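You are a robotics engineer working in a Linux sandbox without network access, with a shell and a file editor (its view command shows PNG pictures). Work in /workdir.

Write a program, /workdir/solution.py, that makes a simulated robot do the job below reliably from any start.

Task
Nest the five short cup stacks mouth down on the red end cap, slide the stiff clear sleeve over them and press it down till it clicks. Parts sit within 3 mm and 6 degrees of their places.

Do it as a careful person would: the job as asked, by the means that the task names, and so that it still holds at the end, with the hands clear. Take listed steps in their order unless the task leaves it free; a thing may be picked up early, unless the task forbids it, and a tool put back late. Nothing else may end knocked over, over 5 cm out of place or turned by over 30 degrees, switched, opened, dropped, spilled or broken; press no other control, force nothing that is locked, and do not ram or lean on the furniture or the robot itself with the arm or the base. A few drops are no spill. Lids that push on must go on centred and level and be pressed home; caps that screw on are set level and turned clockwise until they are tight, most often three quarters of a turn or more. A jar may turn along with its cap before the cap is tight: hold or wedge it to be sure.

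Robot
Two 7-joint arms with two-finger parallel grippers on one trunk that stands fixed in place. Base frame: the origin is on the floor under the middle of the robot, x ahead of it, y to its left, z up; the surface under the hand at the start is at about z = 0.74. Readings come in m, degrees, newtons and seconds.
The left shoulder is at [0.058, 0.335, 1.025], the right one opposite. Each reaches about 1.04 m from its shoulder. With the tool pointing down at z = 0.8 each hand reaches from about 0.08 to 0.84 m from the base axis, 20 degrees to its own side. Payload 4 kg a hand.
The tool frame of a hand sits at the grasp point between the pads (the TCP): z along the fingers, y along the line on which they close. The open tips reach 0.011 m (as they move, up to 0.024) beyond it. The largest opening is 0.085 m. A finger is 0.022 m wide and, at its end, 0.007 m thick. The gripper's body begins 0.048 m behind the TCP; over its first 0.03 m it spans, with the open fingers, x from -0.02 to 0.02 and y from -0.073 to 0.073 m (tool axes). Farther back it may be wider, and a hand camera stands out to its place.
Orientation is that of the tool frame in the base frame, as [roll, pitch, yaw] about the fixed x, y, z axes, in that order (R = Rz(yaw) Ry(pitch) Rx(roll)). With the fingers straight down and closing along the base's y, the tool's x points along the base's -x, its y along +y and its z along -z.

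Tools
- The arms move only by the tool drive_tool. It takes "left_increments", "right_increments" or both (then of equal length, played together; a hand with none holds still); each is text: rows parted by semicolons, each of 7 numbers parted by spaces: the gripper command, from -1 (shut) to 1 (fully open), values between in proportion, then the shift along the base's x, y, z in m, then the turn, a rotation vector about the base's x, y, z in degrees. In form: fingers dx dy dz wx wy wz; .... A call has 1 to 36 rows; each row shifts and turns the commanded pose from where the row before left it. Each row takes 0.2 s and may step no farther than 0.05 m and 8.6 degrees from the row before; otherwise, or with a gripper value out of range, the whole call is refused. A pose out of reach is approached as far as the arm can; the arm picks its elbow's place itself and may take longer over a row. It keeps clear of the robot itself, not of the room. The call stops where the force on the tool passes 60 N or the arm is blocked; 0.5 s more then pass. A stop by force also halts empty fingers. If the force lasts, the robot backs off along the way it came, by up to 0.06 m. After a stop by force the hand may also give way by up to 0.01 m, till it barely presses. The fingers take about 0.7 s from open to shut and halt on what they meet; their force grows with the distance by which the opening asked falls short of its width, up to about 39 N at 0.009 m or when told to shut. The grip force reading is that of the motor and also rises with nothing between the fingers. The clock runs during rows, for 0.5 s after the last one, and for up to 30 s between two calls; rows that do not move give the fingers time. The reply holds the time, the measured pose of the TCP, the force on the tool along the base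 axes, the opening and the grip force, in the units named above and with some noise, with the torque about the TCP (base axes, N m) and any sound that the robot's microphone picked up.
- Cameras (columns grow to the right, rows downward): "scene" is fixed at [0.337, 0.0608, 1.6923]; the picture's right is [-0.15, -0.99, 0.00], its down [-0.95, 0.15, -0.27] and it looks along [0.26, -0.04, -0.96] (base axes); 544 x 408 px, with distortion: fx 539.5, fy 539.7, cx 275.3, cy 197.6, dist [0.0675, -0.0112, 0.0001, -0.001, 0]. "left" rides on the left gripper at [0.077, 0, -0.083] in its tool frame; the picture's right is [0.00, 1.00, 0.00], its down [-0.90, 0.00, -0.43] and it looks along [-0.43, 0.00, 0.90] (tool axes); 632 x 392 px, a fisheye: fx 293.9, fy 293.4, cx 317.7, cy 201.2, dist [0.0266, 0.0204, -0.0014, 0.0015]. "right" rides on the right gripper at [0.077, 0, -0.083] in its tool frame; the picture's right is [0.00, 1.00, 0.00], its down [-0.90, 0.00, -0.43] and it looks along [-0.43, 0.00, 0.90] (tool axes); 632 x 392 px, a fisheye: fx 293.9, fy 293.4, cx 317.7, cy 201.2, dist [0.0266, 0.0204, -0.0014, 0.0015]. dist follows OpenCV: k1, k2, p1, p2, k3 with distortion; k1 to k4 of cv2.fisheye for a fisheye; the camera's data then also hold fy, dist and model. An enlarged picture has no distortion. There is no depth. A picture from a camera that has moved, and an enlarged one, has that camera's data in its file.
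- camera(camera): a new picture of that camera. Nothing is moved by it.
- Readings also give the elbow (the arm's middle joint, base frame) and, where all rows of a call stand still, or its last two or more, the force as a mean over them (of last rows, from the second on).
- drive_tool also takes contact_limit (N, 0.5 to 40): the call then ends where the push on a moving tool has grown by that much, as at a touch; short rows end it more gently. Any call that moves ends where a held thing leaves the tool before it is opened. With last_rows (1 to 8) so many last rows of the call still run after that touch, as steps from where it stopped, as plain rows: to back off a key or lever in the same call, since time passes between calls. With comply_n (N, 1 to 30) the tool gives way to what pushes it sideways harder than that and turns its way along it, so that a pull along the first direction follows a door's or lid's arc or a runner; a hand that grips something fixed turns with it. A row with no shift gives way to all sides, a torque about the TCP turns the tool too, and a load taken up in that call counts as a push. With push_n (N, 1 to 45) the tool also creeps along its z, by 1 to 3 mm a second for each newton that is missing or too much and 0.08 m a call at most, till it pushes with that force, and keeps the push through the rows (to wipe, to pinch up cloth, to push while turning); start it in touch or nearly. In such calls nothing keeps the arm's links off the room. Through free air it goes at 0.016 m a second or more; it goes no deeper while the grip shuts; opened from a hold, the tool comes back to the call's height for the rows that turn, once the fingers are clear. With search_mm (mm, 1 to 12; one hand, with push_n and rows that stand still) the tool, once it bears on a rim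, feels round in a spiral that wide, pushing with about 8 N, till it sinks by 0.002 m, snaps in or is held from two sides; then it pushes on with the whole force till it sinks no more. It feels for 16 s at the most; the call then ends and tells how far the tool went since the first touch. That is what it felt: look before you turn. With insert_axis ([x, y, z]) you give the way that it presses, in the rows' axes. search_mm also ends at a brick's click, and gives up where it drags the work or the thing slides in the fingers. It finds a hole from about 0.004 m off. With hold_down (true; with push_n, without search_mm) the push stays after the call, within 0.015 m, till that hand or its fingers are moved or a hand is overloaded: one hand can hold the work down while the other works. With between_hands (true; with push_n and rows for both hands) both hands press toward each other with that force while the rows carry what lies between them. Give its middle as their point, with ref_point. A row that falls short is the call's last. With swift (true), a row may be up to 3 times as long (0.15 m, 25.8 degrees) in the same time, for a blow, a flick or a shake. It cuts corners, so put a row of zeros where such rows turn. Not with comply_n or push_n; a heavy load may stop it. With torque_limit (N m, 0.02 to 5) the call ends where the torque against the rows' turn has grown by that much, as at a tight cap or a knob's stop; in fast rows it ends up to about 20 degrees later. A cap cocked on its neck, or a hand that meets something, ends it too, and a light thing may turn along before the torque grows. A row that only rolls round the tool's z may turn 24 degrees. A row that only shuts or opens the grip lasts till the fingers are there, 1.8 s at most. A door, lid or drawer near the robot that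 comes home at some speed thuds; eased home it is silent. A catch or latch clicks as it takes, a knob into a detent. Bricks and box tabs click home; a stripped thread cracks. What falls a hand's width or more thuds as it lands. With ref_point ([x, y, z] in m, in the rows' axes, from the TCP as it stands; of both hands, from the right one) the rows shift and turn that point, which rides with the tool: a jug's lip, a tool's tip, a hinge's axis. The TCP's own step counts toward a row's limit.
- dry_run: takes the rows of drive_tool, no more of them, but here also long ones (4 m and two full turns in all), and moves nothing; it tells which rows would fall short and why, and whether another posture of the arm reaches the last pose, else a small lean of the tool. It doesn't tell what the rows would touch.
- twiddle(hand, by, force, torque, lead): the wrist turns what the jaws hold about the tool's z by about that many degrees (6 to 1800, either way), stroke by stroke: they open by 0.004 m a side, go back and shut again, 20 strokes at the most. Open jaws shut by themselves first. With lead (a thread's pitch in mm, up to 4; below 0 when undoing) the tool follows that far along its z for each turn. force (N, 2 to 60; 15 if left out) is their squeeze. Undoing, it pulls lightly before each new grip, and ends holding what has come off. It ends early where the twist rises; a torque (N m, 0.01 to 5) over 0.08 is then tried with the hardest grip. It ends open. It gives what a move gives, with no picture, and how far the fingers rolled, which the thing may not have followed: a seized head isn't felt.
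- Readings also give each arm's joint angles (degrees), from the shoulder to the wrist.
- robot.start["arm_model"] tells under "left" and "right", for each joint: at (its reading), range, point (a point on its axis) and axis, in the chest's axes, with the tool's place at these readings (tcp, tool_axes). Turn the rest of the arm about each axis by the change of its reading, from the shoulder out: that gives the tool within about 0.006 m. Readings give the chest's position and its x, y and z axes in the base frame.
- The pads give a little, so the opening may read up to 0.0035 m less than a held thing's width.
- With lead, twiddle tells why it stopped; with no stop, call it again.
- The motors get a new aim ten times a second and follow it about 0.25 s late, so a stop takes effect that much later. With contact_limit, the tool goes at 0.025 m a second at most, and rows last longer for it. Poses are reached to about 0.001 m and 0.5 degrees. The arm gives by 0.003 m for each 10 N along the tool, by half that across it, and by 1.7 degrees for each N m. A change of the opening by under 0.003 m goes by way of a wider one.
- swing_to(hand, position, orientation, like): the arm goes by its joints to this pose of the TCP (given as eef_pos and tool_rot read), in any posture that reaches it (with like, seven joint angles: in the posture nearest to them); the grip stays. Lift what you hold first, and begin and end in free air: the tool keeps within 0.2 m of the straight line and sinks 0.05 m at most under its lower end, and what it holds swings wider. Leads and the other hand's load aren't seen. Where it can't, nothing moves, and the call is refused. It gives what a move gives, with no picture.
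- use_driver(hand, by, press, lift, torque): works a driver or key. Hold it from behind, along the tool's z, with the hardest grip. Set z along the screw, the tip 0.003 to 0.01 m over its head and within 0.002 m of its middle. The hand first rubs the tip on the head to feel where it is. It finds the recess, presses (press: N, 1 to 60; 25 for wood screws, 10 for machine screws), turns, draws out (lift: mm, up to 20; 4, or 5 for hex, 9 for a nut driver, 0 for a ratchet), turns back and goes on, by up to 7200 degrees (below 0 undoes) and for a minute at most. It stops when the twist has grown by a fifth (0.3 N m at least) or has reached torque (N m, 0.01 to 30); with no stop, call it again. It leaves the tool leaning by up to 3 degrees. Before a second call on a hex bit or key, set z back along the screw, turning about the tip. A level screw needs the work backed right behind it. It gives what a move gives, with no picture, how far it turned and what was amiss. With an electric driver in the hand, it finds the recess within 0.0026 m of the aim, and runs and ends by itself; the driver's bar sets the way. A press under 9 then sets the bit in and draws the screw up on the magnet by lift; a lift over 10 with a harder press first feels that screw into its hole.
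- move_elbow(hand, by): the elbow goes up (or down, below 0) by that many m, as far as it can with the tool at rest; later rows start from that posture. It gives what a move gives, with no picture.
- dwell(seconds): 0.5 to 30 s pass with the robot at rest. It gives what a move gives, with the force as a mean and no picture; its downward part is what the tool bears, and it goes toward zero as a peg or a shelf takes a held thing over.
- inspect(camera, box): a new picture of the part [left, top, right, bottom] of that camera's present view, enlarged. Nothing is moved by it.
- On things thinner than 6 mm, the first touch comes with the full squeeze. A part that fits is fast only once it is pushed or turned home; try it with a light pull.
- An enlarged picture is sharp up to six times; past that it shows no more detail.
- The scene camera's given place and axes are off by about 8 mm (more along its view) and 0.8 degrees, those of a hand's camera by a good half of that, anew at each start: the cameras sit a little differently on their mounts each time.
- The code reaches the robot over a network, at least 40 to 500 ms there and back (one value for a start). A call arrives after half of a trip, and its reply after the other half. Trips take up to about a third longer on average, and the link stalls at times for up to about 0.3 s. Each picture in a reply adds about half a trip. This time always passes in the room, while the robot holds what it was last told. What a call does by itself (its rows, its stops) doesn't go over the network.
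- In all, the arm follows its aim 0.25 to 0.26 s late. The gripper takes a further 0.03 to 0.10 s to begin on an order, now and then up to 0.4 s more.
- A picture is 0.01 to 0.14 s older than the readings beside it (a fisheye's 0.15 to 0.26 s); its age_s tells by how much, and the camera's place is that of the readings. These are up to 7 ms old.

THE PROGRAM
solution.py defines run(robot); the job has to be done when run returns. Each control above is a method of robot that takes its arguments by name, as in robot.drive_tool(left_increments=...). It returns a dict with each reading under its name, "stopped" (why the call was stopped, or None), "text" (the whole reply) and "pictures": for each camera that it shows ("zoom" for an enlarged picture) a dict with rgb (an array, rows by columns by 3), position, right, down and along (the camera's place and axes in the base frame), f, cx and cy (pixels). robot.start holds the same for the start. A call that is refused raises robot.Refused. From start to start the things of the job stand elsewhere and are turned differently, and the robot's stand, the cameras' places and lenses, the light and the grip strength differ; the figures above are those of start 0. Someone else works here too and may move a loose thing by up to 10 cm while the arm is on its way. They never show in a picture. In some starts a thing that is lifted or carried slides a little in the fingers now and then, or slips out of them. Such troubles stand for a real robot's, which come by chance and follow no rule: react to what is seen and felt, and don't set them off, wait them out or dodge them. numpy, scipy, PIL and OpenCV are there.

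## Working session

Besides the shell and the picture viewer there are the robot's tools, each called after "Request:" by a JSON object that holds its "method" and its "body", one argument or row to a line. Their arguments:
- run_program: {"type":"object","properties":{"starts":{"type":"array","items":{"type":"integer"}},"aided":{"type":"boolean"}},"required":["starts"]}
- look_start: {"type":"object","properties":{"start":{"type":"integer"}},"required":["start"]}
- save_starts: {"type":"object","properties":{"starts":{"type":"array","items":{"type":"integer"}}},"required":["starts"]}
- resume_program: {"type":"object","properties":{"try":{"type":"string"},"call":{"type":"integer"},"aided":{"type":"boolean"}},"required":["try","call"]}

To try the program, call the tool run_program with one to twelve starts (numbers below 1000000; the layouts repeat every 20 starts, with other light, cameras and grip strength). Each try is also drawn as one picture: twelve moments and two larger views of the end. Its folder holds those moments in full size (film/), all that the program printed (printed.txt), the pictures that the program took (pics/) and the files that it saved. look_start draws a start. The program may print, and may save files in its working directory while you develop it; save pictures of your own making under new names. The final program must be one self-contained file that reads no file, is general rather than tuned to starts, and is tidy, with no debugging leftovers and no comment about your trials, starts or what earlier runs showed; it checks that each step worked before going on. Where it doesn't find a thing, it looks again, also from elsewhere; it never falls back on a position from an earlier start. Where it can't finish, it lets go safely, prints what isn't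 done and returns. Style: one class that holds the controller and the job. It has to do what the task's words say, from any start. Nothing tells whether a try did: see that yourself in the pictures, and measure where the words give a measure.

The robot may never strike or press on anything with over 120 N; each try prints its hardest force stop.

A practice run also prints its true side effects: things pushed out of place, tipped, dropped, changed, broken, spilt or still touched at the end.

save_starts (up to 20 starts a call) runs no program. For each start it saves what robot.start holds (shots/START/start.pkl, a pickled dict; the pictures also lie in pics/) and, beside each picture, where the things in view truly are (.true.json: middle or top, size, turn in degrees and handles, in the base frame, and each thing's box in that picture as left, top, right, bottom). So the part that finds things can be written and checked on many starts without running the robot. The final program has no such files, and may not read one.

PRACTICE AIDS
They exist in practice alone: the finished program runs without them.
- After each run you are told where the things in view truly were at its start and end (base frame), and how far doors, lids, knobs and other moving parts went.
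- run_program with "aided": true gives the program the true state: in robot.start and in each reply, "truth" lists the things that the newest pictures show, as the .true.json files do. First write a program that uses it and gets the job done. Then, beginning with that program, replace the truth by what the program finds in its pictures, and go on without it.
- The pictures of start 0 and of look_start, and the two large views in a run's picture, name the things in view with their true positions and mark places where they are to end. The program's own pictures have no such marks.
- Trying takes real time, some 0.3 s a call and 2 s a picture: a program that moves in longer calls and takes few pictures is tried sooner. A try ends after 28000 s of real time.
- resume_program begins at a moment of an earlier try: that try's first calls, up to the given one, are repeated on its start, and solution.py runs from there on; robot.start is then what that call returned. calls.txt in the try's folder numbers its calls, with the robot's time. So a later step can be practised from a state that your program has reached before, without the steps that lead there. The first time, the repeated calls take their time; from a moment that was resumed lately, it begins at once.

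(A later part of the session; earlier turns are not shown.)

```bash
cd /workdir; sed -n 420,840p dev/prog.py
```

```text
def outline_match(sight, shape, tops, axes, slack):
    """How well placings of a solid shape show pale inside their outline and bare table outside.

    Also gives how much of their inside shows bare table, which no other thing could account for.
    """
    pixels = project(sight.view, surface(shape, tops, axes, shape.depths))
    corners = np.take_along_axis(pixels, (pixels @ circle(16).T).argmax(axis=1)[..., None], axis=1)
    edges = np.roll(corners, -1, axis=1) - corners
    normals = np.tile(circle(32)[1::2], (2, 1))
    outline = np.concatenate([corners + edges / 3, corners + 2 * edges / 3], axis=1)
    outline += 0.8 * normals    # blur spreads bright things by about a pixel
    margin = slack * sight.view.focal[0] / np.linalg.norm(tops - sight.view.origin, axis=1)
    inside, outside = (outline + side * margin[:, None, None] * normals for side in (-1, 1))
    core = (outline + outline.mean(axis=1, keepdims=True)) / 2
    pale, holes = ((2 * sample(image, inside) + sample(image, core)) / 3
                   for image in (sight.pale, sight.blue))
    weights = np.tile(np.sqrt(np.linalg.norm(edges, axis=2) + 0.5), 2)
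    weights *= sample(sight.seen, inside) * sample(sight.seen, outside) / weights.sum(axis=1)[:, None]
    fit, seen = (weights * (pale + sample(sight.blue, outside) - 1)).sum(axis=1), weights.sum(axis=1)
    return fit / np.sqrt(np.where(seen > 0.55, seen, np.nan)), holes.mean(axis=1)


def ring_match(sight, ring, tops, axes):
    """How much of a ring stands out from both its sides, for placings of a part."""
    middles = tops - ring.depth * axes
    spokes = circle(24) @ across(axes)
    pixels = project(sight.view, middles[:, None] + spokes * (ring.inner + ring.outer) / 2)
    normals = unit(np.roll(pixels, 1, axis=1) - np.roll(pixels, -1, axis=1))[..., ::-1] * [1, -1]
    scale = sight.view.focal[0] / np.linalg.norm(middles - sight.view.origin, axis=1)
    offsets = (2 + scale * (ring.outer - ring.inner) * 0.7)[:, None, None] * normals
    sides = np.maximum(sample(sight.light, pixels + offsets), sample(sight.light, pixels - offsets))
    contrast = ramp(sample(sight.light, pixels) - sides, 0.02, 0.1 + 60 * (ring.outer - ring.inner))
    return np.where(sample(sight.seen, pixels).mean(axis=1) > 0.8, contrast.mean(axis=1), np.nan)


def agreed(scores):
    """The mean of the better half of the views that see each placing; two views at the least."""
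    scores = np.asarray(scores)
    count = np.maximum((np.isfinite(scores).sum(axis=0) + 1) // 2, 2)
    best_first = -np.sort(-np.nan_to_num(scores), axis=0)
    return (best_first * (np.arange(len(scores))[:, None] < count)).sum(axis=0) / count


def label_match(sight, tops, axes):
    """How well lying placings of the sleeve show a coloured band between pale stretches."""
    middles = np.stack([tops - depth * axes for depth in LABEL_DEPTHS])
    pixels = project(sight.view, middles)
    pale = sample(sight.pale, pixels)
    return np.where(sample(sight.seen, pixels).min(axis=0) > 0.9,
                    pale[0] * (1 - pale[1:-1].mean(axis=0)) * pale[-1], np.nan)


def match(sights, shape, tops, axes, slack):
    """How well the sights bear out placings of a part that all stand or all lie, from 0 to 1."""
    if shape is SLEEVE and abs(axes[0, 2]) > 0.5:
        top, rim = (agreed([ring_match(sight, ring, tops, axes) for sight in sights])
                    for ring in (shape.ring, SLEEVE_MOUTH))
        return 0.7 * top + 0.3 * rim
    fits, holes = zip(*(outline_match(sight, shape, tops, axes, slack) for sight in sights))
    if shape is SLEEVE:
        labels = agreed([label_match(sight, tops, axes) for sight in sights])
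        return agreed(fits) * (0.5 + 0.5 * labels)
    return agreed(fits) - 3 * np.mean(holes, axis=0)


def polish(sights, part):
    """Shift, turn and reverse a part until it matches best. Gives the match and the part."""
    shape, half = part.shape, length(part.shape) / 2
    shifts = np.array(list(product(range(-2, 3), range(-2, 3), [0])))
    for step, slack in ((0.004, 0.006), (0.002, 0.004), (0.0008, 0.003)):
        if abs(part.axis[2]) > 0.9:
            axes = [UP, -UP]
        else:
            turns = np.degrees(step / half) * np.arange(-2, 3)
            axes = [turned(part.axis, turn * UP) for turn in (*turns, *turns + 180)]
        middles = middle_of(part) + step * np.tile(shifts, (len(axes), 1))
        axes = np.repeat(axes, len(shifts), axis=0)
        scores = match(sights, shape, middles + half * axes, axes, slack) - 0.05 * (axes[:, 2] < 0.9)
        best = scores.argmax()
        part = Part(shape, middles[best] + half * axes[best], axes[best])
    return scores.max(), part


def best_placings(sights, shape, feet, axes, count):
    """The best few placings, each with its match, among some axes over some points of the table."""
    tops = np.array([resting(shape, feet, axis).top for axis in axes])
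    scores = np.array([match(sights, shape, row, np.tile(axis, (len(feet), 1)), 0.007)
                       for row, axis in zip(tops, axes)])
    for _ in range(count):
        way, place = np.unravel_index(scores.argmax(), scores.shape)
        yield polish(sights, Part(shape, tops[way, place], axes[way]))
        scores[:, apart(feet, feet[place]) < 0.04] = -1


def find_parts(sights, shape, feet, wanted):
    """The likeliest placings, each with its match, of so many parts near some points of the table."""
    found = list(best_placings(sights, shape, feet, [UP], wanted + 3))
    if sum(score > 0.7 for score, _ in found) < wanted:
        feet = feet[(np.rint((feet[:, :2] - MAP_CORNER) / MAP_CELL) % 2 == 0).all(axis=1)]
        pale = agreed([sample(sight.pale, project(sight.view, feet + shape.radii[-1] * UP))
                       for sight in sights])
        feet = feet[pale >= min(0.8, pale.max())]
        found += best_placings(sights, shape, feet, lying_axes(shape, 16), wanted + 3)
    return found


def choose_parts(found, wanted):
    """The best placings that do not overlap, no more of each shape than are wanted."""
    parts = []
    for score, part in sorted(found, key=lambda entry: -entry[0]):
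        core = np.linspace(part.top, mouth(part), 7)
        if (score > 0.37 and sum(other.shape is part.shape for other in parts) < wanted[part.shape]
                and all(distance_to(other, core[1:-1]).min() > 0.008 for other in parts)):
            parts.append(part)
    return parts


# ---- The map of the table ----

def map_points(height):
    """The middle of every cell of the table map, at one height."""
    cells = np.stack(np.indices(MAP_SIZE), axis=-1) * MAP_CELL + MAP_CORNER
    return np.dstack([cells, np.full(MAP_SIZE, height)])


def read_map(values, points):
    cells = (points[..., :2] - MAP_CORNER) / MAP_CELL
    return map_coordinates(values, np.moveaxis(cells, -1, 0), order=1, mode="nearest")


def band_mean(values, inner, outer):
    """For each cell of a map, the mean of the cells between two distances from it."""
    steps = np.arange(-int(outer / MAP_CELL), int(outer / MAP_CELL) + 1) * MAP_CELL
    radii = np.hypot(*np.meshgrid(steps, steps))
    band = ((radii >= inner) & (radii <= outer)).astype(np.float32)
    return cv2.filter2D(values, -1, band / band.sum())


def spot_cap(sight):
    """The likeliest place of the cap: a red disc in a holder of another colour, on the table."""
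    cells = map_points(ROUGH_TABLE + length(CAP))
    red, blue = (sample(image, project(sight.view, cells)) for image in (sight.red, sight.blue))
    scores = (band_mean(red, 0, 0.028) - band_mean(red, 0.037, 0.048)) * band_mean(blue, 0.055, 0.07)
    return cells.reshape(-1, 3)[scores.argmax()]


def bare_table(sights, cells):
    """The cells that some sight shows as part of the empty table top."""
    blue = np.max([sample(sight.blue, project(sight.view, cells)) for sight in sights], axis=0)
    patches, _ = label(band_mean(blue, 0, 0.006) > 0.6)
    return patches == 1 + np.bincount(patches.ravel(), minlength=2)[1:].argmax()


def free_room(bare, cells, parts):
    """How far each cell is from the cards and the other benches, and where the table begins."""
    front = (bare.sum(axis=1) * MAP_CELL > 0.2).argmax()
    unknown = ~bare & (np.maximum.accumulate(bare, axis=0) | ~bare.any(axis=0))
    unknown[:front] = False
    for part in parts:
        unknown &= distance_to(part, cells + 0.01 * UP) > 0.008
    patches, _ = label(unknown)
    large = np.bincount(patches.ravel()) * MAP_CELL ** 2 > 0.01
    blocked = np.maximum.accumulate(unknown & large[patches], axis=0)
    return distance_transform_edt(~blocked) * MAP_CELL, cells[front, 0, 0]


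class CupSleever:
    """Drives one hand at a time, with the other parked, and knows how far the job has come."""

    def __init__(self, robot):
        self.robot = robot
        self.readings = robot.start
        self.hand = None
        self.opening = FULL_OPENING
        self.first_views = {hand: (view_of(robot.start["pictures"][hand]), self.pose_of(hand))
                            for hand in SIDES}
        self.mount_errors = {hand: np.zeros(6) for hand in SIDES}
        self.table_colours = {}
        self.table = ROUGH_TABLE
        self.room = self.front = None
        self.cap = None         # the middle of its rim
        self.pile = None        # the middle of the top of whatever is on the cap
        self.parts = []         # the loose ones on the table
        self.tried = []         # the poses at which the hands have been sent to grip
        self.grip = None
        self.load = None        # the held part, in the tool frame
        self.haven = None       # a pose at which the load can be put down
        self.nested = 0
        self.sleeved = False
        self.clicked = False

    # ---- The job ----

    def run(self):
        for _ in range(ROUNDS):
            try:
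                if self.work():
                    print("Done: five stacks are nested on the cap and the sleeve has clicked home.")
                    return
            except (RuntimeError, self.robot.Refused) as setback:
                print(f"Setback: {setback}.")
                self.back_off()
        self.give_up()

    def work(self):
        """Take stock of the table and do what can be done. Tells whether the job is finished."""
        if self.cap is None:
            for self.hand in SIDES:
                self.park()
            self.calibrate(self.find_cap())
        else:
            self.inspect_pile()
        if not self.sleeved:
            self.survey()
            if self.rearrange([part for part in self.parts if not stands(part)]):
                return False
        while not self.sleeved:
            plan = self.plan_next_part()
            if plan is None:
                if not self.rearrange(list(filter(stands, self.parts))):
                    print("No part is within reach.")
                return False
            if plan.part.shape is STACK:
                self.nest(plan)
            else:
                self.slide_sleeve_on(plan)
        self.press_sleeve()
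        self.park()
        return True

    def nest(self, plan):
        self.pick(plan)
        self.bring_over_pile(plan)
        # Paper cups bind a little before they are home, and slide on when the squeeze ends.
        slack = 0.026 if self.nested else 0.009
        if not self.feel_way_down(plan.goal.top[2], slack, force=3, stride=0.002):
            raise RuntimeError("the stack would not go onto the pile")
        self.release()
        self.nested += 1
        self.inspect_pile(plan.place.turn)

    def slide_sleeve_on(self, plan):
        self.use(plan.hand)
        self.inspect_pile(plan.place.turn)
        if self.nested < STACKS:
            raise RuntimeError("the pile is not complete")
        self.pick(plan)
        self.bring_over_pile(plan)
        if not self.feel_way_down(plan.goal.top[2], 0.007, force=5, stride=0.0013):
            raise RuntimeError("the sleeve would not go over the cups")
        self.sleeved = True
        for force in (12, 25):
            if not self.clicked:
                self.shift(raised(self.pose, -0.005), pace=0.001, contact_limit=force)
        self.release()
        self.inspect_pile(plan.place.turn)

    def press_sleeve(self):
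        """If the sleeve has not clicked yet, press on its top until it does."""
        for force in (20, 35):
            if not self.clicked:
                self.press_pile(force)
        if not self.clicked:
            raise RuntimeError("the sleeve has not clicked")

    def rearrange(self, parts):
        """Set one of some parts right, or out of the hand's way. Tells whether there was a way."""
        for part in sorted(parts, key=lambda part: apart(part.top, self.cap)):
            self.park()
            plan = self.plan_rearranging(part)
            if plan:
                self.pick(plan)
                self.put_down(holding(self.load, plan.place.turn, plan.goal))
                return True
        return False

    def back_off(self):
        """Put down what the hand holds, and take the hand clear."""
        for step in (self.put_down, self.release, self.park):
            try:
                step()
            except (RuntimeError, self.robot.Refused) as trouble:
                print(f"While backing off: {trouble}.")

    def give_up(self):
        self.back_off()
        sleeve = "has clicked" if self.clicked else "has not clicked" if self.sleeved else "is not on"
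        print(f"Not done: {self.nested} of {STACKS} stacks are nested and the sleeve {sleeve}.")

    # ---- Handling ----

    def pick(self, plan):
        """Grip a part and lift it off the table."""
        part, self.grip = plan.part, plan.grip
        self.tried.append(plan.pick)
        self.use(plan.hand)
        self.opening = plan.grip.wide
        if stands(part):
            part = self.straddle(part, plan.pick.turn)
        else:
            self.travel(drawn_back(plan.pick, 0.06), self.table + OVER_PARTS)
            self.settle(drawn_back(plan.pick, 0.04))
            self.move(plan.pick, pace=0.003, contact_limit=3)
        if not (self.squeeze() or self.squeeze()):
            raise RuntimeError(f"the fingers did not get hold of the {part.shape.name}")
        self.load, self.haven = in_tool(part, self.pose), self.pose
        self.parts = [other for other in self.parts if other is not plan.part]
        self.move(raised(self.pose, 0.012), pace=0.006)

    def squeeze(self):
        """Close the fingers. Tells whether they bear on something of the right width."""
        self.set_opening(self.grip.tight)
        width = self.readings[self.hand + "_grip_width"]
        return self.readings[self.hand + "_grasp_force"] > 2 and width < self.grip.tight + 0.012

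    def straddle(self, part, turn):
        """Bring the open fingers down round a standing part. Gives the part as last measured."""
        self.travel(Pose(part.top + 0.045 * UP, turn), self.table + OVER_PARTS)
        self.check_parts()
        part = self.measure(part)
        self.move(Pose(part.top + 0.03 * UP, turn))
        self.move(Pose(part.top - self.grip.depth * UP, turn), pace=0.004, contact_limit=3)
        part = self.measure(part)
        self.settle(Pose(part.top - self.grip.depth * UP, turn))
        return part

    def bring_over_pile(self, plan):
        """Carry the load low to the cap and over the pile, and see how it sits in the fingers."""
        shape, start, turn = self.load.shape, self.pose, plan.place.turn
        stops = [holding(self.load, turn, place)
                 for place in self.free_places(shape, [UP], [0.112], 0.01)]
        stops = [pose for pose in stops if self.clearance([pose], plan.grip.wide) > 0.008]
        nearest = min(stops, key=lambda pose: apart(pose.at, start.at), default=None)
        if nearest and apart(start.at, self.cap) > 0.14:
            self.travel(raised(nearest, 0.012))
            self.haven = nearest
        over = holding(self.load, turn, Part(shape, self.pile + (length(shape) + 0.015) * UP, UP))
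        self.travel(over, over.at[2])
        self.measure_load()

    def feel_way_down(self, home, slack, force, stride):
        """Lower the load along the pile until its top is within slack of its home height.

        Where its mouth catches on a rim, it is lifted a little and tried slightly to one side.
        """
        turn = self.pose.turn
        for offset in (np.zeros(3), *stride * compass(6), *2 * stride * compass(6)):
            self.lower(turn, offset, home - 0.003, force)
            if in_base(self.load, self.pose).top[2] < home + slack:
                return True
            self.move(raised(self.pose, 0.006), pace=0.003)
            self.measure_load()
        return False

    def lower(self, turn, offset, floor, force):
        """Steer the load's mouth down the pile's axis until it touches or its top is at floor."""
        shape, top, _ = in_base(self.load, self.pose)
        for level in np.linspace(top[2], floor, int(abs(top[2] - floor) / 0.012) + 2):
            goal = Part(shape, at_height(self.on_axis(level - length(shape)) + offset, level), UP)
            aim = between(self.pose, holding(self.load, turn, goal), 0.85)
            if self.shift(aim, pace=0.002, contact_limit=force):
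                return

    def put_down(self, pose=None):
        """Set the load, if there is one, on the table with the hand at a pose or at its haven."""
        if self.load is None or self.sleeved:
            return
        pose, held = pose or self.haven, in_base(self.load, self.pose)
        if stands(held) and apart(held.top, self.cap) < 0.05:
            self.move(raised(self.pose, max(0, self.pile[2] + 0.015 - mouth(held)[2])), pace=0.008)
        swinging_room = 0 if stands(held) else self.table + length(held.shape) + 0.02
        self.travel(raised(pose, 0.015), swinging_room)
        self.shift(raised(pose, -0.01), pace=0.002, contact_limit=3)
        self.parts.append(in_base(self.load, self.pose))
        self.release()

    def release(self):
        """Open the fingers as far as their job needs and lift them over everything near."""
        if self.grip:
            self.set_opening(self.grip.wide)
        self.load = self.grip = None
        self.move(raised(self.pose, 0.02), pace=0.01)
        self.shift(no_lower(raised(self.pose, 0.03), self.table + OVER_PARTS), pace=0.04)

    def press_pile(self, force):
        """Press straight down on the top of the pile with the shut fingertips."""
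        turn = self.best_pose(self.hand, Part(STACK, self.pile, UP), PRESS, 25, 0.1).pose.turn
        tips = tip_length(0.0) * turn[:, 2] - 0.011 * turn[:, 0]
        self.opening = 0.0
        self.travel(Pose(self.pile + 0.03 * UP - tips, turn), self.table + OVER_PARTS)
        self.settle(Pose(self.pile + 0.006 * UP - tips, turn))
        self.shift(raised(self.pose, -0.04), pace=0.0015, contact_limit=force)
        self.release()

    # ---- Planning ----

    def seat(self, below):
        """Where the top of a stack belongs when so many stacks are under it."""
        return self.cap + (length(STACK) - SEAT_DEPTH + below * PITCH) * UP

    def on_axis(self, height):
        """The middle of the pile, which may lean a little, at some height."""
        share = ramp(height, self.cap[2], max(self.pile[2], self.cap[2] + 0.01))
        return at_height(self.cap + share * (self.pile - self.cap), height)

    def fixtures(self):
        """The holder, the cap and the stacks on it."""
        foot = at_height(self.cap, self.table)
        return ([resting(shape, foot, UP) for shape in (CAP, COLLAR, FLANGE)]
                + [Part(STACK, self.seat(below), UP) for below in range(self.nested)])

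    def clearance(self, poses, opening, gripped=None):
        """The least distance of the hand and its load from everything else, over some poses.

        The stacks that the hand is about to grip or to add to, at gripped, are left out.
        """
        points = hand_points(opening)
        if self.load:
            points = np.concatenate([points, hull(self.load)])
        cloud = np.concatenate([pose.at + points @ pose.turn.T for pose in poses])
        heights = cloud[:, 2] - self.table
```

```bash
cd /workdir; sed -n 840,1250p dev/prog.py
```

```text
        heights = cloud[:, 2] - self.table
        walls = read_map(self.room, cloud - np.outer(heights, [CARD_LEAN, 0, 0]))
        things = [part for part in self.parts + self.fixtures()
                  if gripped is None or part.shape is not STACK or apart(part.top, gripped) > 0.01]
        low = cloud[heights < OVER_PARTS]
        gaps = [distance_to(part, low).min(initial=1) for part in things]
        return min(np.maximum(walls, heights - CARD_HEIGHT).min(), *gaps)

    def best_pose(self, hand, part, grip, lean, headroom, freedom=76):
        """The roomiest and least strained way for a hand to hold a part and to rise from there.

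        The hand turns no further than freedom from the attitude that suits its arm best.
        """
        at = part.top - grip.depth * part.axis
        azimuth = bearing(at - shoulder(hand))
        side = unit(np.cross(UP, part.axis) + 1e-6 * heading(azimuth + 90))
        frame = np.stack([np.cross(side, part.axis), side, part.axis], axis=1)
        floor = self.table + 0.0035 + length(FLANGE) * (apart(at, self.cap) < 0.12)
        best = Choice(np.inf, Pose(at, attitude(azimuth, 35)))
        easiest, points = best.pose.turn, np.vstack([hand_points(grip.wide), hand_points(grip.tight)])
        for spin in range(-180, 180, 15):
            turn = frame @ attitude(spin, lean)
            swing = angle_between(easiest, turn)
            if swing > freedom or turn[2, 2] > -0.5:
                continue
            back = max(0, floor - at[2] - (points @ turn[2]).min()) / -turn[2, 2]
            pose = drawn_back(Pose(at, turn), back)
            above = no_lower(raised(pose, headroom), self.table + OVER_PARTS)
            strain = stretch(hand, above)
            cramped = min(stretch(hand, between(pose, above, share)) for share in (0, 0.4, 0.7, 1))
            if LEAST_STRETCH < cramped and strain < 1 and back < tip_length(grip.tight) - 0.007:
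                gap = self.clearance([pose], grip.wide, at)
                cost = ((swing / 45) ** 2 + 2 * ramp(strain, 0.88, 1) + 6 * ramp(gap, 0.025, 0) ** 2
                        + 300 * back)
                if gap > LEAST_GAP and cost < best.cost:
                    best = Choice(cost, pose)
        return best

    def plans(self, part, goals, grips, freedom=76):
        """The ways to take a part to any of the goals, best first."""
        plans = []
        others, self.parts = self.parts, [other for other in self.parts if other is not part]
        for hand, grip in product(SIDES, grips):
            for lean in grip.leans:
                pick = self.best_pose(hand, part, grip, lean, 0.07, freedom)
                tries = sum(apart(pose.at, pick.pose.at) < 0.01
                            and angle_between(pose.turn, pick.pose.turn) < 6 for pose in self.tried)
                cost = (pick.cost + abs(abs(lean) - grip.leans[0]) / 10 + 0.2 * (hand != self.hand)
                        + 8 * max(0, -SIDES[hand] * part.top[1]) + tries ** 2)
                for goal in goals if cost < np.inf else ():
                    headroom = length(part.shape) + 0.01 if apart(goal.top, self.cap) < 0.01 else 0.07
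                    place = self.best_pose(hand, goal, grip, lean, headroom, freedom)
                    plans.append(Plan(cost + place.cost, hand, grip, part, pick.pose, goal, place.pose))
        self.parts = others
        return sorted((plan for plan in plans if plan.cost < np.inf), key=lambda plan: plan.cost)

    def plan_next_part(self):
        """How to fit a stack that stands near the cap, or at last the sleeve; None if none can be."""
        if self.nested < STACKS:
            goal = Part(STACK, self.seat(self.nested), UP)
        else:
            goal = Part(SLEEVE, self.cap + (length(SLEEVE) - SEAT_DEPTH) * UP, UP)
        parts = [part for part in self.parts if part.shape is goal.shape]
        if not parts:
            raise RuntimeError(f"a {goal.shape.name} is missing")
        for part in sorted(filter(stands, parts), key=lambda part: apart(part.top, self.cap)):
            for plan in self.plans(part, [goal], [TOP_GRIPS[part.shape]]):
                return plan
        return None

    def plan_rearranging(self, part):
        """How to stand a part on a free place, or else to lay it where that will be easier."""
        shape, grip = part.shape, TOP_GRIPS[part.shape]
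        if stands(part):
            options = [([UP], [grip])]
        else:
            laying_grips = [grip._replace(leans=TURNING_LEANS), MOUTH_GRIPS[shape]]
            options = [([UP], [grip._replace(leans=RIGHTING_LEANS)]),
                       ([axis for axis in lying_axes(shape, 10) if axis[0] < 0], laying_grips)]
            if apart(middle_of(part), self.cap) < 0.14 and abs(part.axis[2]) < 0.9:
                options.append(([part.axis], laying_grips))
        for axes, grips in options:
            goals = self.free_places(shape, axes, [0.15, 0.2, 0.25], 0.035)
            goals = [goal for goal in goals if self.spares_pile(part, goal)]
            goals.sort(key=lambda goal: apart(middle_of(goal), middle_of(part)) + goal.top[0])
            plans = self.plans(part, goals[:6 * len(axes)], grips, 76 if stands(part) else 140)
            for plan in filter(self.can_follow, plans[:15]):
                return plan
        return None

    def spares_pile(self, part, goal):
        """Whether a part goes straight to a goal without coming over the pile."""
        points = np.linspace(*(np.linspace(end.top, mouth(end), 9) for end in (part, goal)), 20)
        distances = apart(points, self.cap)
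        return not self.nested or distances.min() > min(distances[0].min() - 0.003, 0.07)

    def can_follow(self, plan):
        """Ask the robot whether the joints of an arm allow all the turns of a plan."""
        height = self.table + OVER_PARTS
        path = [self.pose_of(plan.hand), no_lower(plan.pick, height), plan.pick,
                raised(plan.pick, 0.07), raised(plan.place, 0.05), plan.place,
                no_lower(plan.place, height)]
        steps = [step_between(*leg) / 6 for leg in zip(path, path[1:])]
        rows = self.rows_for(plan.hand, np.repeat(steps, 6, axis=0))
        return "fall short" not in self.robot.dry_run(**rows)["text"]

    def free_places(self, shape, axes, distances, margin):
        """The ways for a part to rest clear of everything, at some distances from the cap."""
        places = []
        for axis, distance, direction in product(axes, distances, compass(20)):
            place = resting(shape, at_height(self.cap, self.table) + distance * direction, axis)
            points = hull(place)
            gaps = [distance_to(other, points) for other in self.parts + self.fixtures()]
            if np.min([*gaps, read_map(self.room, points), points[:, 0] - self.front - 0.01]) > margin:
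                places.append(place)
        return places

    # ---- Looking ----

    def find_cap(self):
        for (x, y), hand in product(((0.55, 0.1), (0.62, 0.0), (0.5, 0.25), (0.66, 0.2)), SIDES):
            self.use(hand)
            self.move(Pose(np.array([x, SIDES[hand] * y, self.table + OVER_CARDS]), attitude(0, 30)))
            share, cap = self.find(CAP.ring, spot_cap(self.sight()), UP, 0.02, 0.02)
            if share > 0.6:
                return cap
        raise RuntimeError("the end cap is nowhere to be seen")

    def calibrate(self, cap):
        """Find how each camera sits on its mount, and the cap's place, from many looks at the cap."""
        def misfit(unknowns):
            errors = dict(zip(SIDES, unknowns[3:].reshape(2, 6)))
            misses = []
            for hand, turn, origin, ray in looks:
                shift, twist = errors[hand].reshape(2, 3) @ turn.T
                miss = origin + shift + turned(ray, twist) - unknowns[:3]
                misses.append((miss - 0.6 * (miss @ unit(ray)) * unit(ray)) / 0.0004)
            return np.concatenate([*misses, unknowns[3:] / np.tile(np.repeat([0.01, 1], 3), 2)])

        looks = []
        for hand in sorted(SIDES, key=lambda hand: hand != self.hand):
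            self.use(hand)
            looks += self.looks_at_cap(cap)
        fit = least_squares(misfit, np.r_[cap, np.zeros(12)], loss="soft_l1", x_scale="jac")
        self.mount_errors = dict(zip(SIDES, fit.x[3:].reshape(2, 6)))
        self.cap = self.pile = fit.x[:3]
        self.table = self.cap[2] - length(CAP)

    def looks_at_cap(self, cap):
        """Measure the cap from several sides: the tool's attitude, the camera's place and the ray."""
        looks = []
        for swing, lean, back, aside, height in CAP_LOOKS:
            azimuth = bearing(cap - shoulder(self.hand)) + swing * SIDES[self.hand]
            at = cap - back * heading(azimuth) + aside * SIDES[self.hand] * heading(azimuth + 90)
            pose = Pose(at_height(at, self.table + height), attitude(azimuth, lean))
            if stretch(self.hand, pose) < 1 and len(looks) < 7:
                self.move(pose)
                view = self.zoom(cap, 0.055)
                share, middle = find_ring(view, CAP.ring, cap, UP, 0.02, 0.02)
                if share > 0.75:
                    looks.append((self.hand, self.pose.turn, view.origin, middle - view.origin))
        if len(looks) < 4:
            raise RuntimeError(f"the {self.hand} camera has too few clear looks at the cap")
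        return looks

    def survey(self):
        """Find the loose parts and the room round them; look again unless all of them stand."""
        sights, cells = [], map_points(self.table)
        wanted = {STACK: STACKS - self.nested, SLEEVE: 1}
        for further, wider in ((0, 1), (0.06, 0.6)):
            for hand in sorted(SIDES, key=lambda hand: hand != self.hand):
                self.use(hand)
                for ahead, aside, lean in STATIONS:
                    at = self.cap + [ahead + further, SIDES[hand] * aside * wider, 0]
                    self.travel(Pose(at_height(at, self.table + OVER_CARDS), attitude(0, lean)))
                    sights.append(self.sight())
            bare = bare_table(sights, cells)
            near = (distance_transform_edt(~bare) * MAP_CELL < 0.045) & (apart(cells, self.cap) > 0.05)
            found = (find_parts(sights, STACK, cells[near & ~bare], wanted[STACK])
                     + find_parts(sights, SLEEVE, cells[near], wanted[SLEEVE]))
            self.parts = choose_parts(found, wanted)
            self.room, self.front = free_room(bare, cells, self.parts + self.fixtures())
            if sum(map(stands, self.parts)) == sum(wanted.values()):
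                return

    def check_parts(self):
        """Make sure that no part in view has left its place."""
        sight = self.sight()
        for part in filter(stands, self.parts):
            ring = part.shape.ring
            edge = part.top + SPOKES @ across(part.axis) * (ring.inner + ring.outer) / 2
            if sample(sight.blue, project(sight.view, edge)).mean() > 0.6:
                raise RuntimeError(f"a {part.shape.name} is no longer where it was")

    def measure(self, part):
        """A standing part with its top where the camera sees it now."""
        share, top = self.find(part.shape.ring, part.top, part.axis, 0.012, 0.009)
        if share < RING_SEEN:
            raise RuntimeError(f"the {part.shape.name} is not where it should be")
        return part._replace(top=top)

    def measure_load(self):
        """See how the load sits in the fingers; the sleeve's mouth shows through its clear top.

        The palm shades half of the ring on the top, so that ring is not used to tell a height.
        """
        shape, top, axis = in_base(self.load, self.pose)
        rim_share, squeeze = 0, self.pose.turn[:, 1] if shape is STACK else None
        if shape is SLEEVE:
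            guess = top - SLEEVE_MOUTH.depth * axis
            rim_share, rim = self.find(SLEEVE_MOUTH, guess, axis, 0.018, 0.012)
            top = top + (rim_share > RING_SEEN) * ((rim - guess) @ axis) * axis
        share, seen = self.find(shape.ring, top, axis, 0.012, 0, squeeze)
        if max(share, rim_share) < RING_SEEN:
            raise RuntimeError(f"the {shape.name} is not where it should be in the fingers")
        top = seen if share > RING_SEEN else top
        axis = unit(top - rim) if rim_share > RING_SEEN else axis
        self.load = in_tool(Part(shape, top, axis), self.pose)

    def inspect_pile(self, turn=None):
        """Look down on the cap to see what is on it, and tamp a stack that has not gone home."""
        for may_tamp in (True, False):
            self.look_at_pile(turn)
            if self.sleeved or self.pile[2] < self.cap[2] + 0.02:
                count = STACKS * self.sleeved
                break
            level = 1 + (self.pile[2] - self.seat(0)[2]) / PITCH
            count = min(round(level), STACKS)
            if not may_tamp or (count <= self.nested and abs(level - count) * PITCH < 0.004):
                break
            self.press_pile(5)
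        self.nested = count

    def look_at_pile(self, turn):
        """Measure the uppermost ring on the cap: the sleeve's, a stack's or the cap's own."""
        top = self.seat(self.nested - 1)
        at = at_height(self.cap, max(self.table + OVER_PARTS, top[2] + 0.07))
        if turn is None:
            turn = attitude(bearing(at - shoulder(self.hand)), 36)
        self.opening = max(self.opening, TOP_GRIPS[STACK].wide)
        self.travel(Pose(at, turn), at[2])
        guesses = [(STACK, self.seat(below) + 0.008 * UP) for below in range(STACKS)]
        guesses.sort(key=lambda guess: abs(guess[1][2] - top[2]))
        guesses.insert(len(guesses) * bool(self.nested), (CAP, self.cap))
        if self.nested == STACKS and not self.parts:
            guesses.insert(0, (SLEEVE, self.cap + (length(SLEEVE) - SEAT_DEPTH + 0.008) * UP))
        for shape, guess in guesses:
            view = self.zoom(guess, shape.ring.outer + 0.022)
            share, middle = find_ring(view, shape.ring, guess, UP, 0.01, 0.016)
            if share > 0.6 and shows_red(view, middle) == (shape is CAP):
                self.pile, self.sleeved = middle, shape is SLEEVE
                return
        raise RuntimeError("the top of the pile cannot be made out")

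    def find(self, ring, centre, axis, reach, rise, squeeze=None):
        view = self.zoom(centre, ring.outer + reach + 0.006)
        return find_ring(view, ring, centre, axis, reach, rise, squeeze)

    def sight(self):
        """A wide picture, with the fingers and whatever is known of the pile left out."""
        view = self.corrected(self.robot.camera(camera=self.hand)["pictures"][self.hand])
        solids = [self.pose.at + box @ self.pose.turn.T for box in finger_boxes(self.opening)]
        if self.cap is not None:
            solids += [hull(part) for part in self.fixtures() if part.shape is not FLANGE]
        seen = unhidden(view, solids)
        if self.hand not in self.table_colours:
            self.table_colours[self.hand] = table_colour(view, seen)
        return sight_of(view, seen, self.table_colours[self.hand])

    def zoom(self, centre, radius):
        """An enlarged picture of what lies within radius of a point."""
        first, then = self.first_views[self.hand]
        moved = self.pose.turn @ then.turn.T
        wide = first._replace(origin=self.pose.at + moved @ (first.origin - then.at),
                              axes=first.axes @ moved.T)
        last_pixel = np.array(first.rgb.shape[1::-1]) - 1
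        half = radius * wide.focal[0] / np.linalg.norm(centre - wide.origin)
        half = int(np.clip(half, 40, last_pixel.min() // 2))
        middle = np.clip(project(wide, centre), half, last_pixel - half).astype(int)
        box = np.r_[middle - half, middle + half].tolist()
        return self.corrected(self.robot.inspect(camera=self.hand, box=box)["pictures"]["zoom"])

    def corrected(self, picture):
        """A picture's view with the error of the camera's mount taken out."""
        view = view_of(picture)
        shift, twist = self.mount_errors[self.hand].reshape(2, 3) @ self.pose.turn.T
        return view._replace(origin=view.origin + shift, axes=turned(view.axes.T, twist).T)

    # ---- Moving ----

    def pose_of(self, hand):
        turn = Rotation.from_euler("xyz", self.readings[hand + "_tool_rot"], degrees=True)
        return Pose(np.array(self.readings[hand + "_eef_pos"]), turn.as_matrix())

    @property
    def pose(self):
        return self.pose_of(self.hand)

    def wound_up(self, degrees):
        """Whether a rolling joint of the arm is further than this from the middle of its range."""
        return np.abs(self.readings[self.hand + "_joint angles"][::2]).max() > degrees

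    def use(self, hand):
        if hand != self.hand or self.wound_up(110):
            self.park()
        self.hand = hand

    def park(self):
        """Take the hand aside, and there swing the arm to a posture with room at every joint."""
        self.opening = FULL_OPENING
        at = np.array([0.43, 0.47 * SIDES[self.hand], self.table + OVER_CARDS + 0.01])
        rest = attitude(0, 3)
        try:
            turn = rest if angle_between(rest, self.pose.turn) < 160 else self.pose.turn
            self.travel(Pose(at, turn), self.table + OVER_PARTS)
        except RuntimeError:
            if self.readings["stopped"] or self.pose.at[2] < self.table + OVER_PARTS - 0.01:
                raise
        if self.wound_up(45):
            angles = Rotation.from_matrix(rest).as_euler("xyz", degrees=True)
            self.readings = self.robot.swing_to(hand=self.hand, position=at.tolist(),
                                                orientation=angles.tolist(), like=REST_POSTURE)

    def travel(self, goal, lowest=0.0):
        """Go to a pose by the lowest path that is clear, straight or round a corner."""
        start = self.pose
        if self.room is not None:
            for pose in self.route(start, goal, max(lowest, min(start.at[2], goal.at[2]))):
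                if np.linalg.norm(pose.at - self.pose.at) > 0.004 < np.linalg.norm(pose.at - goal.at):
                    self.move(pose)
        self.move(goal)

    def route(self, start, goal, lowest):
        """The lowest path within reach that is clear, or else the clearest."""
        turn = between(start, goal, 0.5).turn
        corners = [Pose(np.array([first.at[0], second.at[1], 0]), turn)
                   for first, second in ((start, goal), (goal, start))]
        ways = [(start, goal), *((start, corner, goal) for corner in corners)]
        best_gap, best_path = -1, [no_lower(pose, lowest) for pose in ways[0]]
        for height, stops in product(np.arange(lowest, lowest + 0.25, 0.02), ways):
            path = [no_lower(pose, height) for pose in stops]
            poses = sweep(path)
            if all(LEAST_STRETCH - 0.01 < stretch(self.hand, pose) < 1.01 for pose in poses):
                gap = self.clearance(poses, self.opening)
                if gap > 0.012:
                    return path
                if gap > best_gap + 0.002 or best_gap < 0.001:
                    best_gap, best_path = gap, path
        if self.load and 0 <= best_gap < 0.001:
            raise RuntimeError(f"there is no clear way for the {self.load.shape.name}")
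        return best_path

    def settle(self, goal):
        """Trim the hand's pose until it is right to within a millimetre."""
        for _ in range(3):
            if np.linalg.norm(goal.at - self.pose.at) > 0.001:
                self.move(goal, pace=0.005)

    def move(self, goal, pace=None, **options):
        """Go straight to a pose, and make sure that the hand got there."""
        for _ in range(2):
            stopped = self.shift(goal, pace or (0.025 if self.load else 0.04), **options)
            if stopped:
                raise RuntimeError(f"the {self.hand} hand was stopped: {stopped}")
            miss = np.linalg.norm(goal.at - self.pose.at)
            if miss < 0.005 and angle_between(self.pose.turn, goal.turn) < 3:
                return
        raise RuntimeError(f"the {self.hand} hand fell short of its goal")

    def shift(self, goal, pace, **options):
        """Drive toward a pose in rows no longer than pace. Gives the reason if it was stopped."""
        step = step_between(self.pose, goal)
        count = int(max(np.linalg.norm(step[:3]) / pace, np.linalg.norm(step[3:]) / 7)) + 1
        return self.drive([step / count] * count + [np.zeros(6)], **options)

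    def set_opening(self, width):
        self.opening = width
        self.drive([np.zeros(6)] * 4)

    def rows_for(self, hand, steps):
        """The argument of a call that takes a hand through some steps."""
        fingers = 2 * self.opening / FULL_OPENING - 1
        rows = (" ".join(f"{value:.5f}" for value in (fingers, *step)) for step in steps)
        return {hand + "_increments": "; ".join(rows)}

    def drive(self, steps, **options):
        for first in range(0, len(steps), 36):
            rows = self.rows_for(self.hand, steps[first:first + 36])
            self.readings = self.robot.drive_tool(**rows, **options)
            self.listen()
            stopped = self.readings["stopped"]
            if stopped and "left the tool" in stopped and self.load:
                name, self.load = self.load.shape.name, None
                raise RuntimeError(f"the {name} slipped out of the fingers")
            if stopped:
                return stopped
        return None

    def listen(self):
        """Note the click of the sleeve in its cap."""
        if self.nested == STACKS and "snap" in str(self.readings.get("heard")):
            self.clicked = True


def run(robot):
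    CupSleever(robot).run()
```

```bash
cd /workdir/dev; cat t8.sh t8.py; echo ------; cat t11.py; echo ------; cat surv.py; echo -----; cat harness.py; echo -----; cat exp_slip.py; echo ----; cat summ.py; ls /tmp/*.pkl; ls ../runs | tail -30
```

```text
(python3 t8.py 0 9 "$@" > /tmp/a.txt &  python3 t8.py 9 30 "$@" > /tmp/b.txt; wait); cat /tmp/a.txt /tmp/b.txt
import pickle,time,sys
from prog import *
import prog
np.set_printoptions(precision=2,suppress=True,linewidth=200)
S=pickle.load(open('/tmp/surv.pkl','rb'))
MASK=1
for a in sys.argv[3:]: setattr(prog,a.split("=")[0],float(a.split("=")[1]))
kind=lambda p:'S' if p.axis[2]>.9 else 'I' if p.axis[2]<-.9 else 'L'
def masked(s,solids):
    h=np.zeros(s.seen.shape,np.uint8)
    for p in solids: cv2.fillConvexPoly(h,cv2.convexHull(np.rint(project(s.view,hull(p))).astype(np.int32)),1)
    k=1-cv2.dilate(h,np.ones((3,3),np.uint8)).astype(np.float32)
    return s._replace(pale=s.pale*k,seen=s.seen*k,blue=s.blue*k)
for n,c,si,cap,T in S[int(sys.argv[1]):int(sys.argv[2])]:
    sights=[Sight(View(*s[0]),*s[1:]) for s in si]
    nested=sum(apart(t['centre'],cap)<0.03 for t in T)
    T=[t for t in T if apart(t['centre'],cap)>0.03 and t['centre'][2]>0.7]
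    cells=map_points(cap[2]-0.025); t=time.time()
    bare=bare_table(sights,cells); near=(distance_transform_edt(~bare)*MAP_CELL<0.045)&(apart(cells,cap)>0.05)
    solids=[resting(sh,cap-0.025*UP,UP) for sh in (CAP,COLLAR,Shape('f',(0,.005),(.051,.051)))]+[Part(STACK,cap+(0.054+0.021*i)*UP,UP) for i in range(nested)]
    if getattr(prog,'MASK',1): sights=[masked(s,solids) for s in sights]
    W={STACK:sum('five' in t['name'] for t in T),SLEEVE:1}
    C=find_parts(sights,STACK,cells[near&~bare],W[STACK])+find_parts(sights,SLEEVE,cells[near],1); parts=choose_parts(C,W)
    line=f'{n} {c} {len(parts)}/{len(T)}'; used=set(); out=[]
    for t in T:
        sh=STACK if 'five' in t['name'] else SLEEVE
        cs=[(s,p) for s,p in C if p.shape is sh and apart(middle_of(p),t['centre'])<0.035]; used|={id(p) for s,p in cs}
        got=[p for p in parts if p.shape is sh and apart(middle_of(p),t['centre'])<0.035]
        if t['tilt']>2 or len(got)!=1 or kind(got[0])!='S': line+=f" | {t['name'][0]}{max([s for s,p in cs],default=0):.2f} "+''.join(f"{kind(p)} e{np.linalg.norm(middle_of(p)-t['centre'])*1e3:.0f} @{bearing(p.axis):.0f}/{np.degrees(np.arccos(p.axis[2]))-t['tilt']:.0f}" for p in got)
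        else: out.append(max(s for s,p in cs))
    print(line,'| stand %.2f'%min(out,default=9),'false',' '.join(f'{p.shape.name[0]}{kind(p)}{s:.2f}' for s,p in sorted(C,key=lambda e:-e[0]) if id(p) not in used)[:20])
------
import pickle
from surv import *
from mont import mont
S=[list(surveys(p,most=12))[k] for p,k in (('017_start18',-1),('017_start19',-1),('017_start13',-1))]
pickle.dump([(n,c,[tuple(s._replace(view=tuple(s.view))) for s in si],cap,t) for n,c,si,cap,t in S],open('/tmp/surv2.pkl','wb'))
ims=[]
for n,c,si,cap,T in S[:2]:
    t=[t for t in T if 'clear' in t['name']][0]; print(n,len(si),t)
    for raw in (1,0):
      for s in si[:3]+si[-5:]:
        c=project(s.view,np.array(t['centre'])).astype(int); h=70
        lc=log_colours(s.view,0.7); d=lc[...,2]-lc[...,0]; d0=np.median(d[s.blue>0.9])
        im=s.view.rgb[...,::-1].astype(float) if raw else np.dstack([s.blue*0.6,s.pale*0.5,ramp(d-d0,0.15,0.4)*s.seen])*255
        im=np.pad(im,((100,100),(100,100),(0,0))); x,y=np.clip(c,-20,[650,410])+100
        ims.append(cv2.resize(im[y-h:y+h,x-h:x+h].astype(np.uint8),None,fx=2,fy=2,interpolation=1))
mont(ims,8,240,'a.png')
------
"""surveys(pattern): yields (name, call, sights, cap, truth) from logged runs"""
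import pickle,glob,re,numpy as np
from prog import *
from replay import unpack
def surveys(pattern,last=False,most=6):
    for d in sorted(glob.glob('/workdir/runs/'+pattern)):
        try: T=open(d+'/trace.txt').read(); log=pickle.load(open(d+'/log.pkl','rb'))
        except FileNotFoundError: continue
        m=re.search(r' cap (\[.*)',T)
        if not m: continue
        v=[np.array(x.split(),float) for x in re.findall(r'\[([^\]]*)\]',m[1])]
        cap=v[0]/1e3; err={'left':np.r_[v[1]/1e3,v[2]/10],'right':np.r_[v[3]/1e3,v[4]/10]}
        starts=[int(x) for x in re.findall(r'\[ *(\d+) +[\d.]+\] survey',T)]
        tc={}
        for n0 in starts[-1:] if last else starts:
            sights=[]; truth={}
            for i,(n,k,o) in enumerate(log):
                if 'left_eef_pos' in o: rd=o
                if i<=n0 or n!='camera': continue
                h=k['camera']; P=Pose(np.array(rd[h+'_eef_pos']),Rotation.from_euler('xyz',rd[h+'_tool_rot'],degrees=True).as_matrix())
                if abs(P.at[2]-1.06)>0.008 or len(sights)==most: break
                view=view_of(unpack(o)['pictures'][h]); sh,tw=err[h].reshape(2,3)@P.turn.T
                view=view._replace(origin=view.origin+sh,axes=turned(view.axes.T,tw).T)
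                nested=sum(apart(t['centre'],cap)<0.03 and 'five' in t['name'] for t in o.get('truth',[])); seen=unhidden(view,[P.at+b@P.turn.T for b in finger_boxes(round(rd[h+'_grip_width'],3))]+[hull(p) for p in [resting(sh,cap-0.025*UP,UP) for sh in (CAP,COLLAR)]+[Part(STACK,cap+(0.054+0.021*i)*UP,UP) for i in range(nested)]]); tc.setdefault(h,table_colour(view,seen)); sights.append(sight_of(view,seen,tc[h]))
                for t in o.get('truth',[]):
                    if 'five' in t['name'] or 'clear' in t['name']: truth[tuple(np.round(t['centre'],2))]=t
            if len(sights)>=6: yield d.split('/')[-1],n0,sights,cap,list(truth.values())
-----


# ======== development harness (not part of the final program) ========
import pickle as _pickle, time as _time, traceback as _tb, sys as _sys
np.set_printoptions(precision=1, suppress=True, linewidth=200)
_T = open('trace.txt', 'w'); _LOG = []; _RINGS = []; _STATE = {'truth': {}, 'n': 0, 't': 0}
def _w(*a): print(f"[{_STATE['n']:3d} {_STATE['t']:5.1f}]", *a, file=_T); _T.flush()
def _pack(o):
    o = dict(o)
    if o.get('pictures'):
        o['pictures'] = {k: dict(p, rgb=cv2.imencode('.png', p['rgb'], [16, 1])[1]) for k, p in o['pictures'].items()}
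    return o
class _Robot:
    def __init__(s, r):
        s.r = r; s.start = r.start
        if 'left' not in (s.start.get('pictures') or {}) or 'right' not in s.start['pictures']:
            s.start = dict(r.dwell(seconds=0.5)); s.start['pictures'] = {h: r.camera(camera=h)['pictures'][h] for h in SIDES}
        s.Refused = r.Refused; _LOG.append(('start', {}, _pack(s.start))); s._tr(s.start)
    def _tr(s, o):
        if o.get('pictures') and o.get('truth') is not None: 
            _STATE['truth'] = o['truth']
            _STATE.setdefault('all', {}).update({tuple(np.round(t['centre'], 2)): t for t in o['truth'] if 'five' in t['name'] or 'clear' in t['name']})
    def __getattr__(s, name):
        def call(**kw):
            _STATE['n'] += 1
            o = getattr(s.r, name)(**kw); _LOG.append((name, kw, _pack(o))); s._tr(o)
            _STATE['t'] = o.get('time', _STATE['t'])
            if name == 'drive_tool' and (o['stopped'] or o.get('heard')):
                h = 'left' if 'left_increments' in kw else 'right'
                _w('   !', o.get('heard'), (o['stopped'] or '')[:70], o[h + '_eef_pos'], o[h + '_ft_force'])
            if name == 'dry_run': _w('   dry', o['text'][:140])
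            if name == 'swing_to': _w('   swing', kw['hand'], o[kw['hand'] + '_joint angles'], o['stopped'])
            return o
        return call
def _near(p, names):
    best = None
    for t in _STATE['truth'] or []:
        if any(n in t['name'] for n in names):
            top = np.array([*t['centre'][:2], t['foot_top_z'][1]])
            if best is None or np.linalg.norm(top - p) < np.linalg.norm(best[0] - p): best = (top, t['tilt'])
    return '' if best is None else f'err {(p - best[0]) * 1e3} tilt {best[1]}'
_fr = find_ring
def find_ring(view, ring, centre, axis, reach, rise, squeeze=None):
    q, m = _fr(view, ring, centre, axis, reach, rise, squeeze)
    name = {STACK.ring: 'five', SLEEVE.ring: 'clear', CAP.ring: 'end cap'}.get(ring, 'mouth')
    _w(f'   ring {name:7s}{"S" if squeeze is not None else " "} q={q:.2f} d={(m - centre) * 1e3}', _near(m, [name]), '<-', _sys._getframe(2).f_code.co_name, _sys._getframe(3).f_code.co_name)
    tops = [(np.array([*t['centre'][:2], t['foot_top_z'][1]]), t['tilt']) for t in _STATE['truth'] or [] if (name if name != 'mouth' else 'clear') in t['name']]
    _RINGS.append(dict(n=_STATE['n'], view=tuple(view._replace(rgb=None)), name=name, centre=centre, axis=axis, reach=reach, rise=rise, squeeze=squeeze, q=q, m=m,
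                       true=min(tops, key=lambda t: np.linalg.norm(t[0] - m), default=None), by=_sys._getframe(2).f_code.co_name + '/' + _sys._getframe(3).f_code.co_name))
    return q, m
_po = polish
def polish(*a):
    s, p = _po(*a); _w(f'   cand {p.shape.name} {s:.2f} {np.round(p.top * 1e3)} {p.axis}'); return s, p
def _wrap(name, after=None):
    f = getattr(CupSleever, name, None)
    if f is None: return
    def g(self, *a, **k):
        _w(name, self.hand, 'nested', self.nested)
        try: r = f(self, *a, **k)
        except Exception as e:
            if not getattr(e, '_seen', 0): _w('   EXC', repr(e)); e._seen = 1
            raise
        if after: _w('  ', after(self, r, *a))
        return r
    setattr(CupSleever, name, g)
def _pl(s, p, *a):
    if p is not None and not (stands(p.part) and stands(p.goal)): _w('   tipped', p.part.axis * 10, '->', p.goal.top * 1e3, p.goal.axis * 10, 'grip', p.grip.depth, 'z', p.pick.turn[:, 2] * 10, p.place.turn[:, 2] * 10, 'x', p.pick.turn[:, 0] * 10, p.place.turn[:, 0] * 10)
    if p is None: return 'no plan'
    return f"plan {p.hand} cost {p.cost:.1f} top {p.part.top * 1e3} az {bearing(p.pick.turn[:, 2]):.0f}/{bearing(p.place.turn[:, 2]):.0f} lean {np.degrees(np.arccos(-p.pick.turn[2, 2])):.0f}"
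def _gr(s, r, *a): return f"width {s.readings[s.hand + '_grip_width']} force {s.readings[s.hand + '_grasp_force']} joints {s.readings[s.hand + '_joint angles']}"
_wrap('calibrate', lambda s, r, *a: f"cap {s.cap * 1e3} " + ' '.join(f'{e[:3] * 1e3} {np.round(e[3:] * 10)}' for e in s.mount_errors.values()))
_wrap('plan_next_part', _pl); _wrap('plan_rearranging', _pl); _wrap('pick', _gr)
_wrap('feel_way_down', lambda s, r, home, *a: f"{r} above home {(in_base(s.load, s.pose).top[2] - home) * 1e3:.1f} " + _gr(s, r))
_wrap('inspect_pile', lambda s, r, *a: f"nested {s.nested} sleeved {s.sleeved} pile-cap {(s.pile - s.cap) * 1e3}")
_wrap('measure_load', lambda s, r, *a: f"axis {in_base(s.load, s.pose).axis * 57.3}")
_wrap('survey', lambda s, r, *a: 'SEEN ' + ' '.join(f"{p.shape.name[0]}{np.round(middle_of(p) * 1e3).astype(int)}@{bearing(p.axis):.0f}/{p.axis[2]:.1f}" for p in s.parts if not stands(p)) + f' n={len(s.parts)} TRUE ' + ' '.join(f"{t['name'][0]}{t['centre']}/{t['tilt']}" for t in _STATE['all'].values() if t['tilt'] > 2))
_sv = CupSleever.survey
def _survey(self):
    _STATE['all'] = {}; return _sv(self)
CupSleever.survey = _survey
for _n in ('bring_over_pile', 'put_down', 'press_pile', 'rearrange', 'back_off', 'work'): _wrap(_n)
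def run(robot):
    t = _time.process_time()
    try:
        c = CupSleever(_Robot(robot)); c.run()
    except Exception:
        _w(_tb.format_exc()); print('CRASH', _tb.format_exc()[-300:])
    _w('cpu', _time.process_time() - t)
    _pickle.dump(_LOG, open('log.pkl', 'wb')); _pickle.dump(_RINGS, open('rings.pkl', 'wb'))
-----

import random as _random
_dr = CupSleever.drive; _pk = CupSleever.pick; _SL = {'n': 0, 't': None, 'sleeve': 0}
def _pick(self, plan):
    _SL['t'] = None; _pk(self, plan)
    rnd = _SL.setdefault('rnd', _random.Random(int(self.robot.start['left_eef_pos'][0] * 1e4) + SEED))
    sl = plan.part.shape is SLEEVE
    p = (P_SLEEVE if not _SL['sleeve'] else 0.1) if sl else P_STACK * (_SL['n'] < 2)
    if rnd.random() < p:
        _SL['t'] = self.readings['time'] + rnd.uniform(*WHEN); _SL['n'] += not sl; _SL['sleeve'] += sl
def _drive(self, steps, **options):
    if self.load and _SL['t'] and not self.sleeved:
        k = max(0, int((_SL['t'] - self.readings['time'] - 0.2) / 0.2))
        if k < min(len(steps), 33):
            f = lambda w: 2 * w / FULL_OPENING - 1
            rows = [(f(self.opening if i < k else self.grip.wide), *(steps[i] if i <= k and i < len(steps) else np.zeros(6))) for i in range(k + 3)]
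            self.readings = self.robot.drive_tool(**{self.hand + '_increments': '; '.join(' '.join(f'{v:.5f}' for v in r) for r in rows)}, **options)
            m = mouth(in_base(self.load, self.pose))
            _w('   DROPPED', self.load.shape.name, 'on', self.nested, f'from cap {apart(m, self.cap) * 1e3:.0f} height {(m[2] - self.table) * 1e3:.0f}'); self.opening = self.grip.wide; self.load = None; _SL['t'] = None
            raise RuntimeError('dropped on purpose')
    return _dr(self, steps, **options)
CupSleever.pick = _pick; CupSleever.drive = _drive
_wk = CupSleever.work; _PR = {'best': -1, 'n': 0}
def _work(self):
    if self.nested > _PR['best']: _PR.update(best=self.nested, n=0)
    _PR['n'] += 1
    if _PR['n'] > 6: raise KeyError('no progress')
    return _wk(self)
CupSleever.work = _work
SEED, P_SLEEVE, P_STACK, WHEN = 0, 0.9, 0.3, (2.5, 5.5)
----
import sys,glob,re
for d in sorted(glob.glob('/workdir/runs/'+sys.argv[1])):
    try: L=open(d+'/trace.txt').read().split('\n')
    except FileNotFoundError: continue
    print('==',d.split('/')[-1],L[-2][:30])
    q={}
    for l in L:
        m=re.search(r'ring (\w+)[ a-z]*?(S?) q=([\d.]+).*<- (\w+) (\w+)',l)
        if m: q.setdefault(m[1][:2]+':'+(m[5] if m[4]=='measure' else m[4])[:9],[]).append(float(m[3]))
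    print('   minq',' '.join(f'{k}={min(v):.2f}' for k,v in q.items()))
    print('   home',[re.search(r'above home ([-\d.]+)',l)[1] for l in L if 'above home' in l],'costs',[re.search(r'cost ([\d.]+)',l)[1] for l in L if ' cost ' in l],'meas',sum('measure_load' in l and 'nested' in l for l in L))
    for l in L:
        if re.search(r'EXC|press_pile|make_room|Traceback|no plan|left the tool|DROPPED|tipped|SEEN .*TRUE .',l): print('  ',l[:230])
/tmp/surv.pkl
/tmp/surv2.pkl
012_start16
012_start2
012_start3
012_start5
013_start0
013_start1
013_start5
013_start9
014_start200
014_start201
014_start202
014_start203
014_start204
014_start205
014_start206
014_start207
014_start208
014_start209
014_start210
014_start211
015_start209
016_start209
017_start12
017_start13
017_start14
017_start15
017_start16
017_start17
017_start18
017_start19
```

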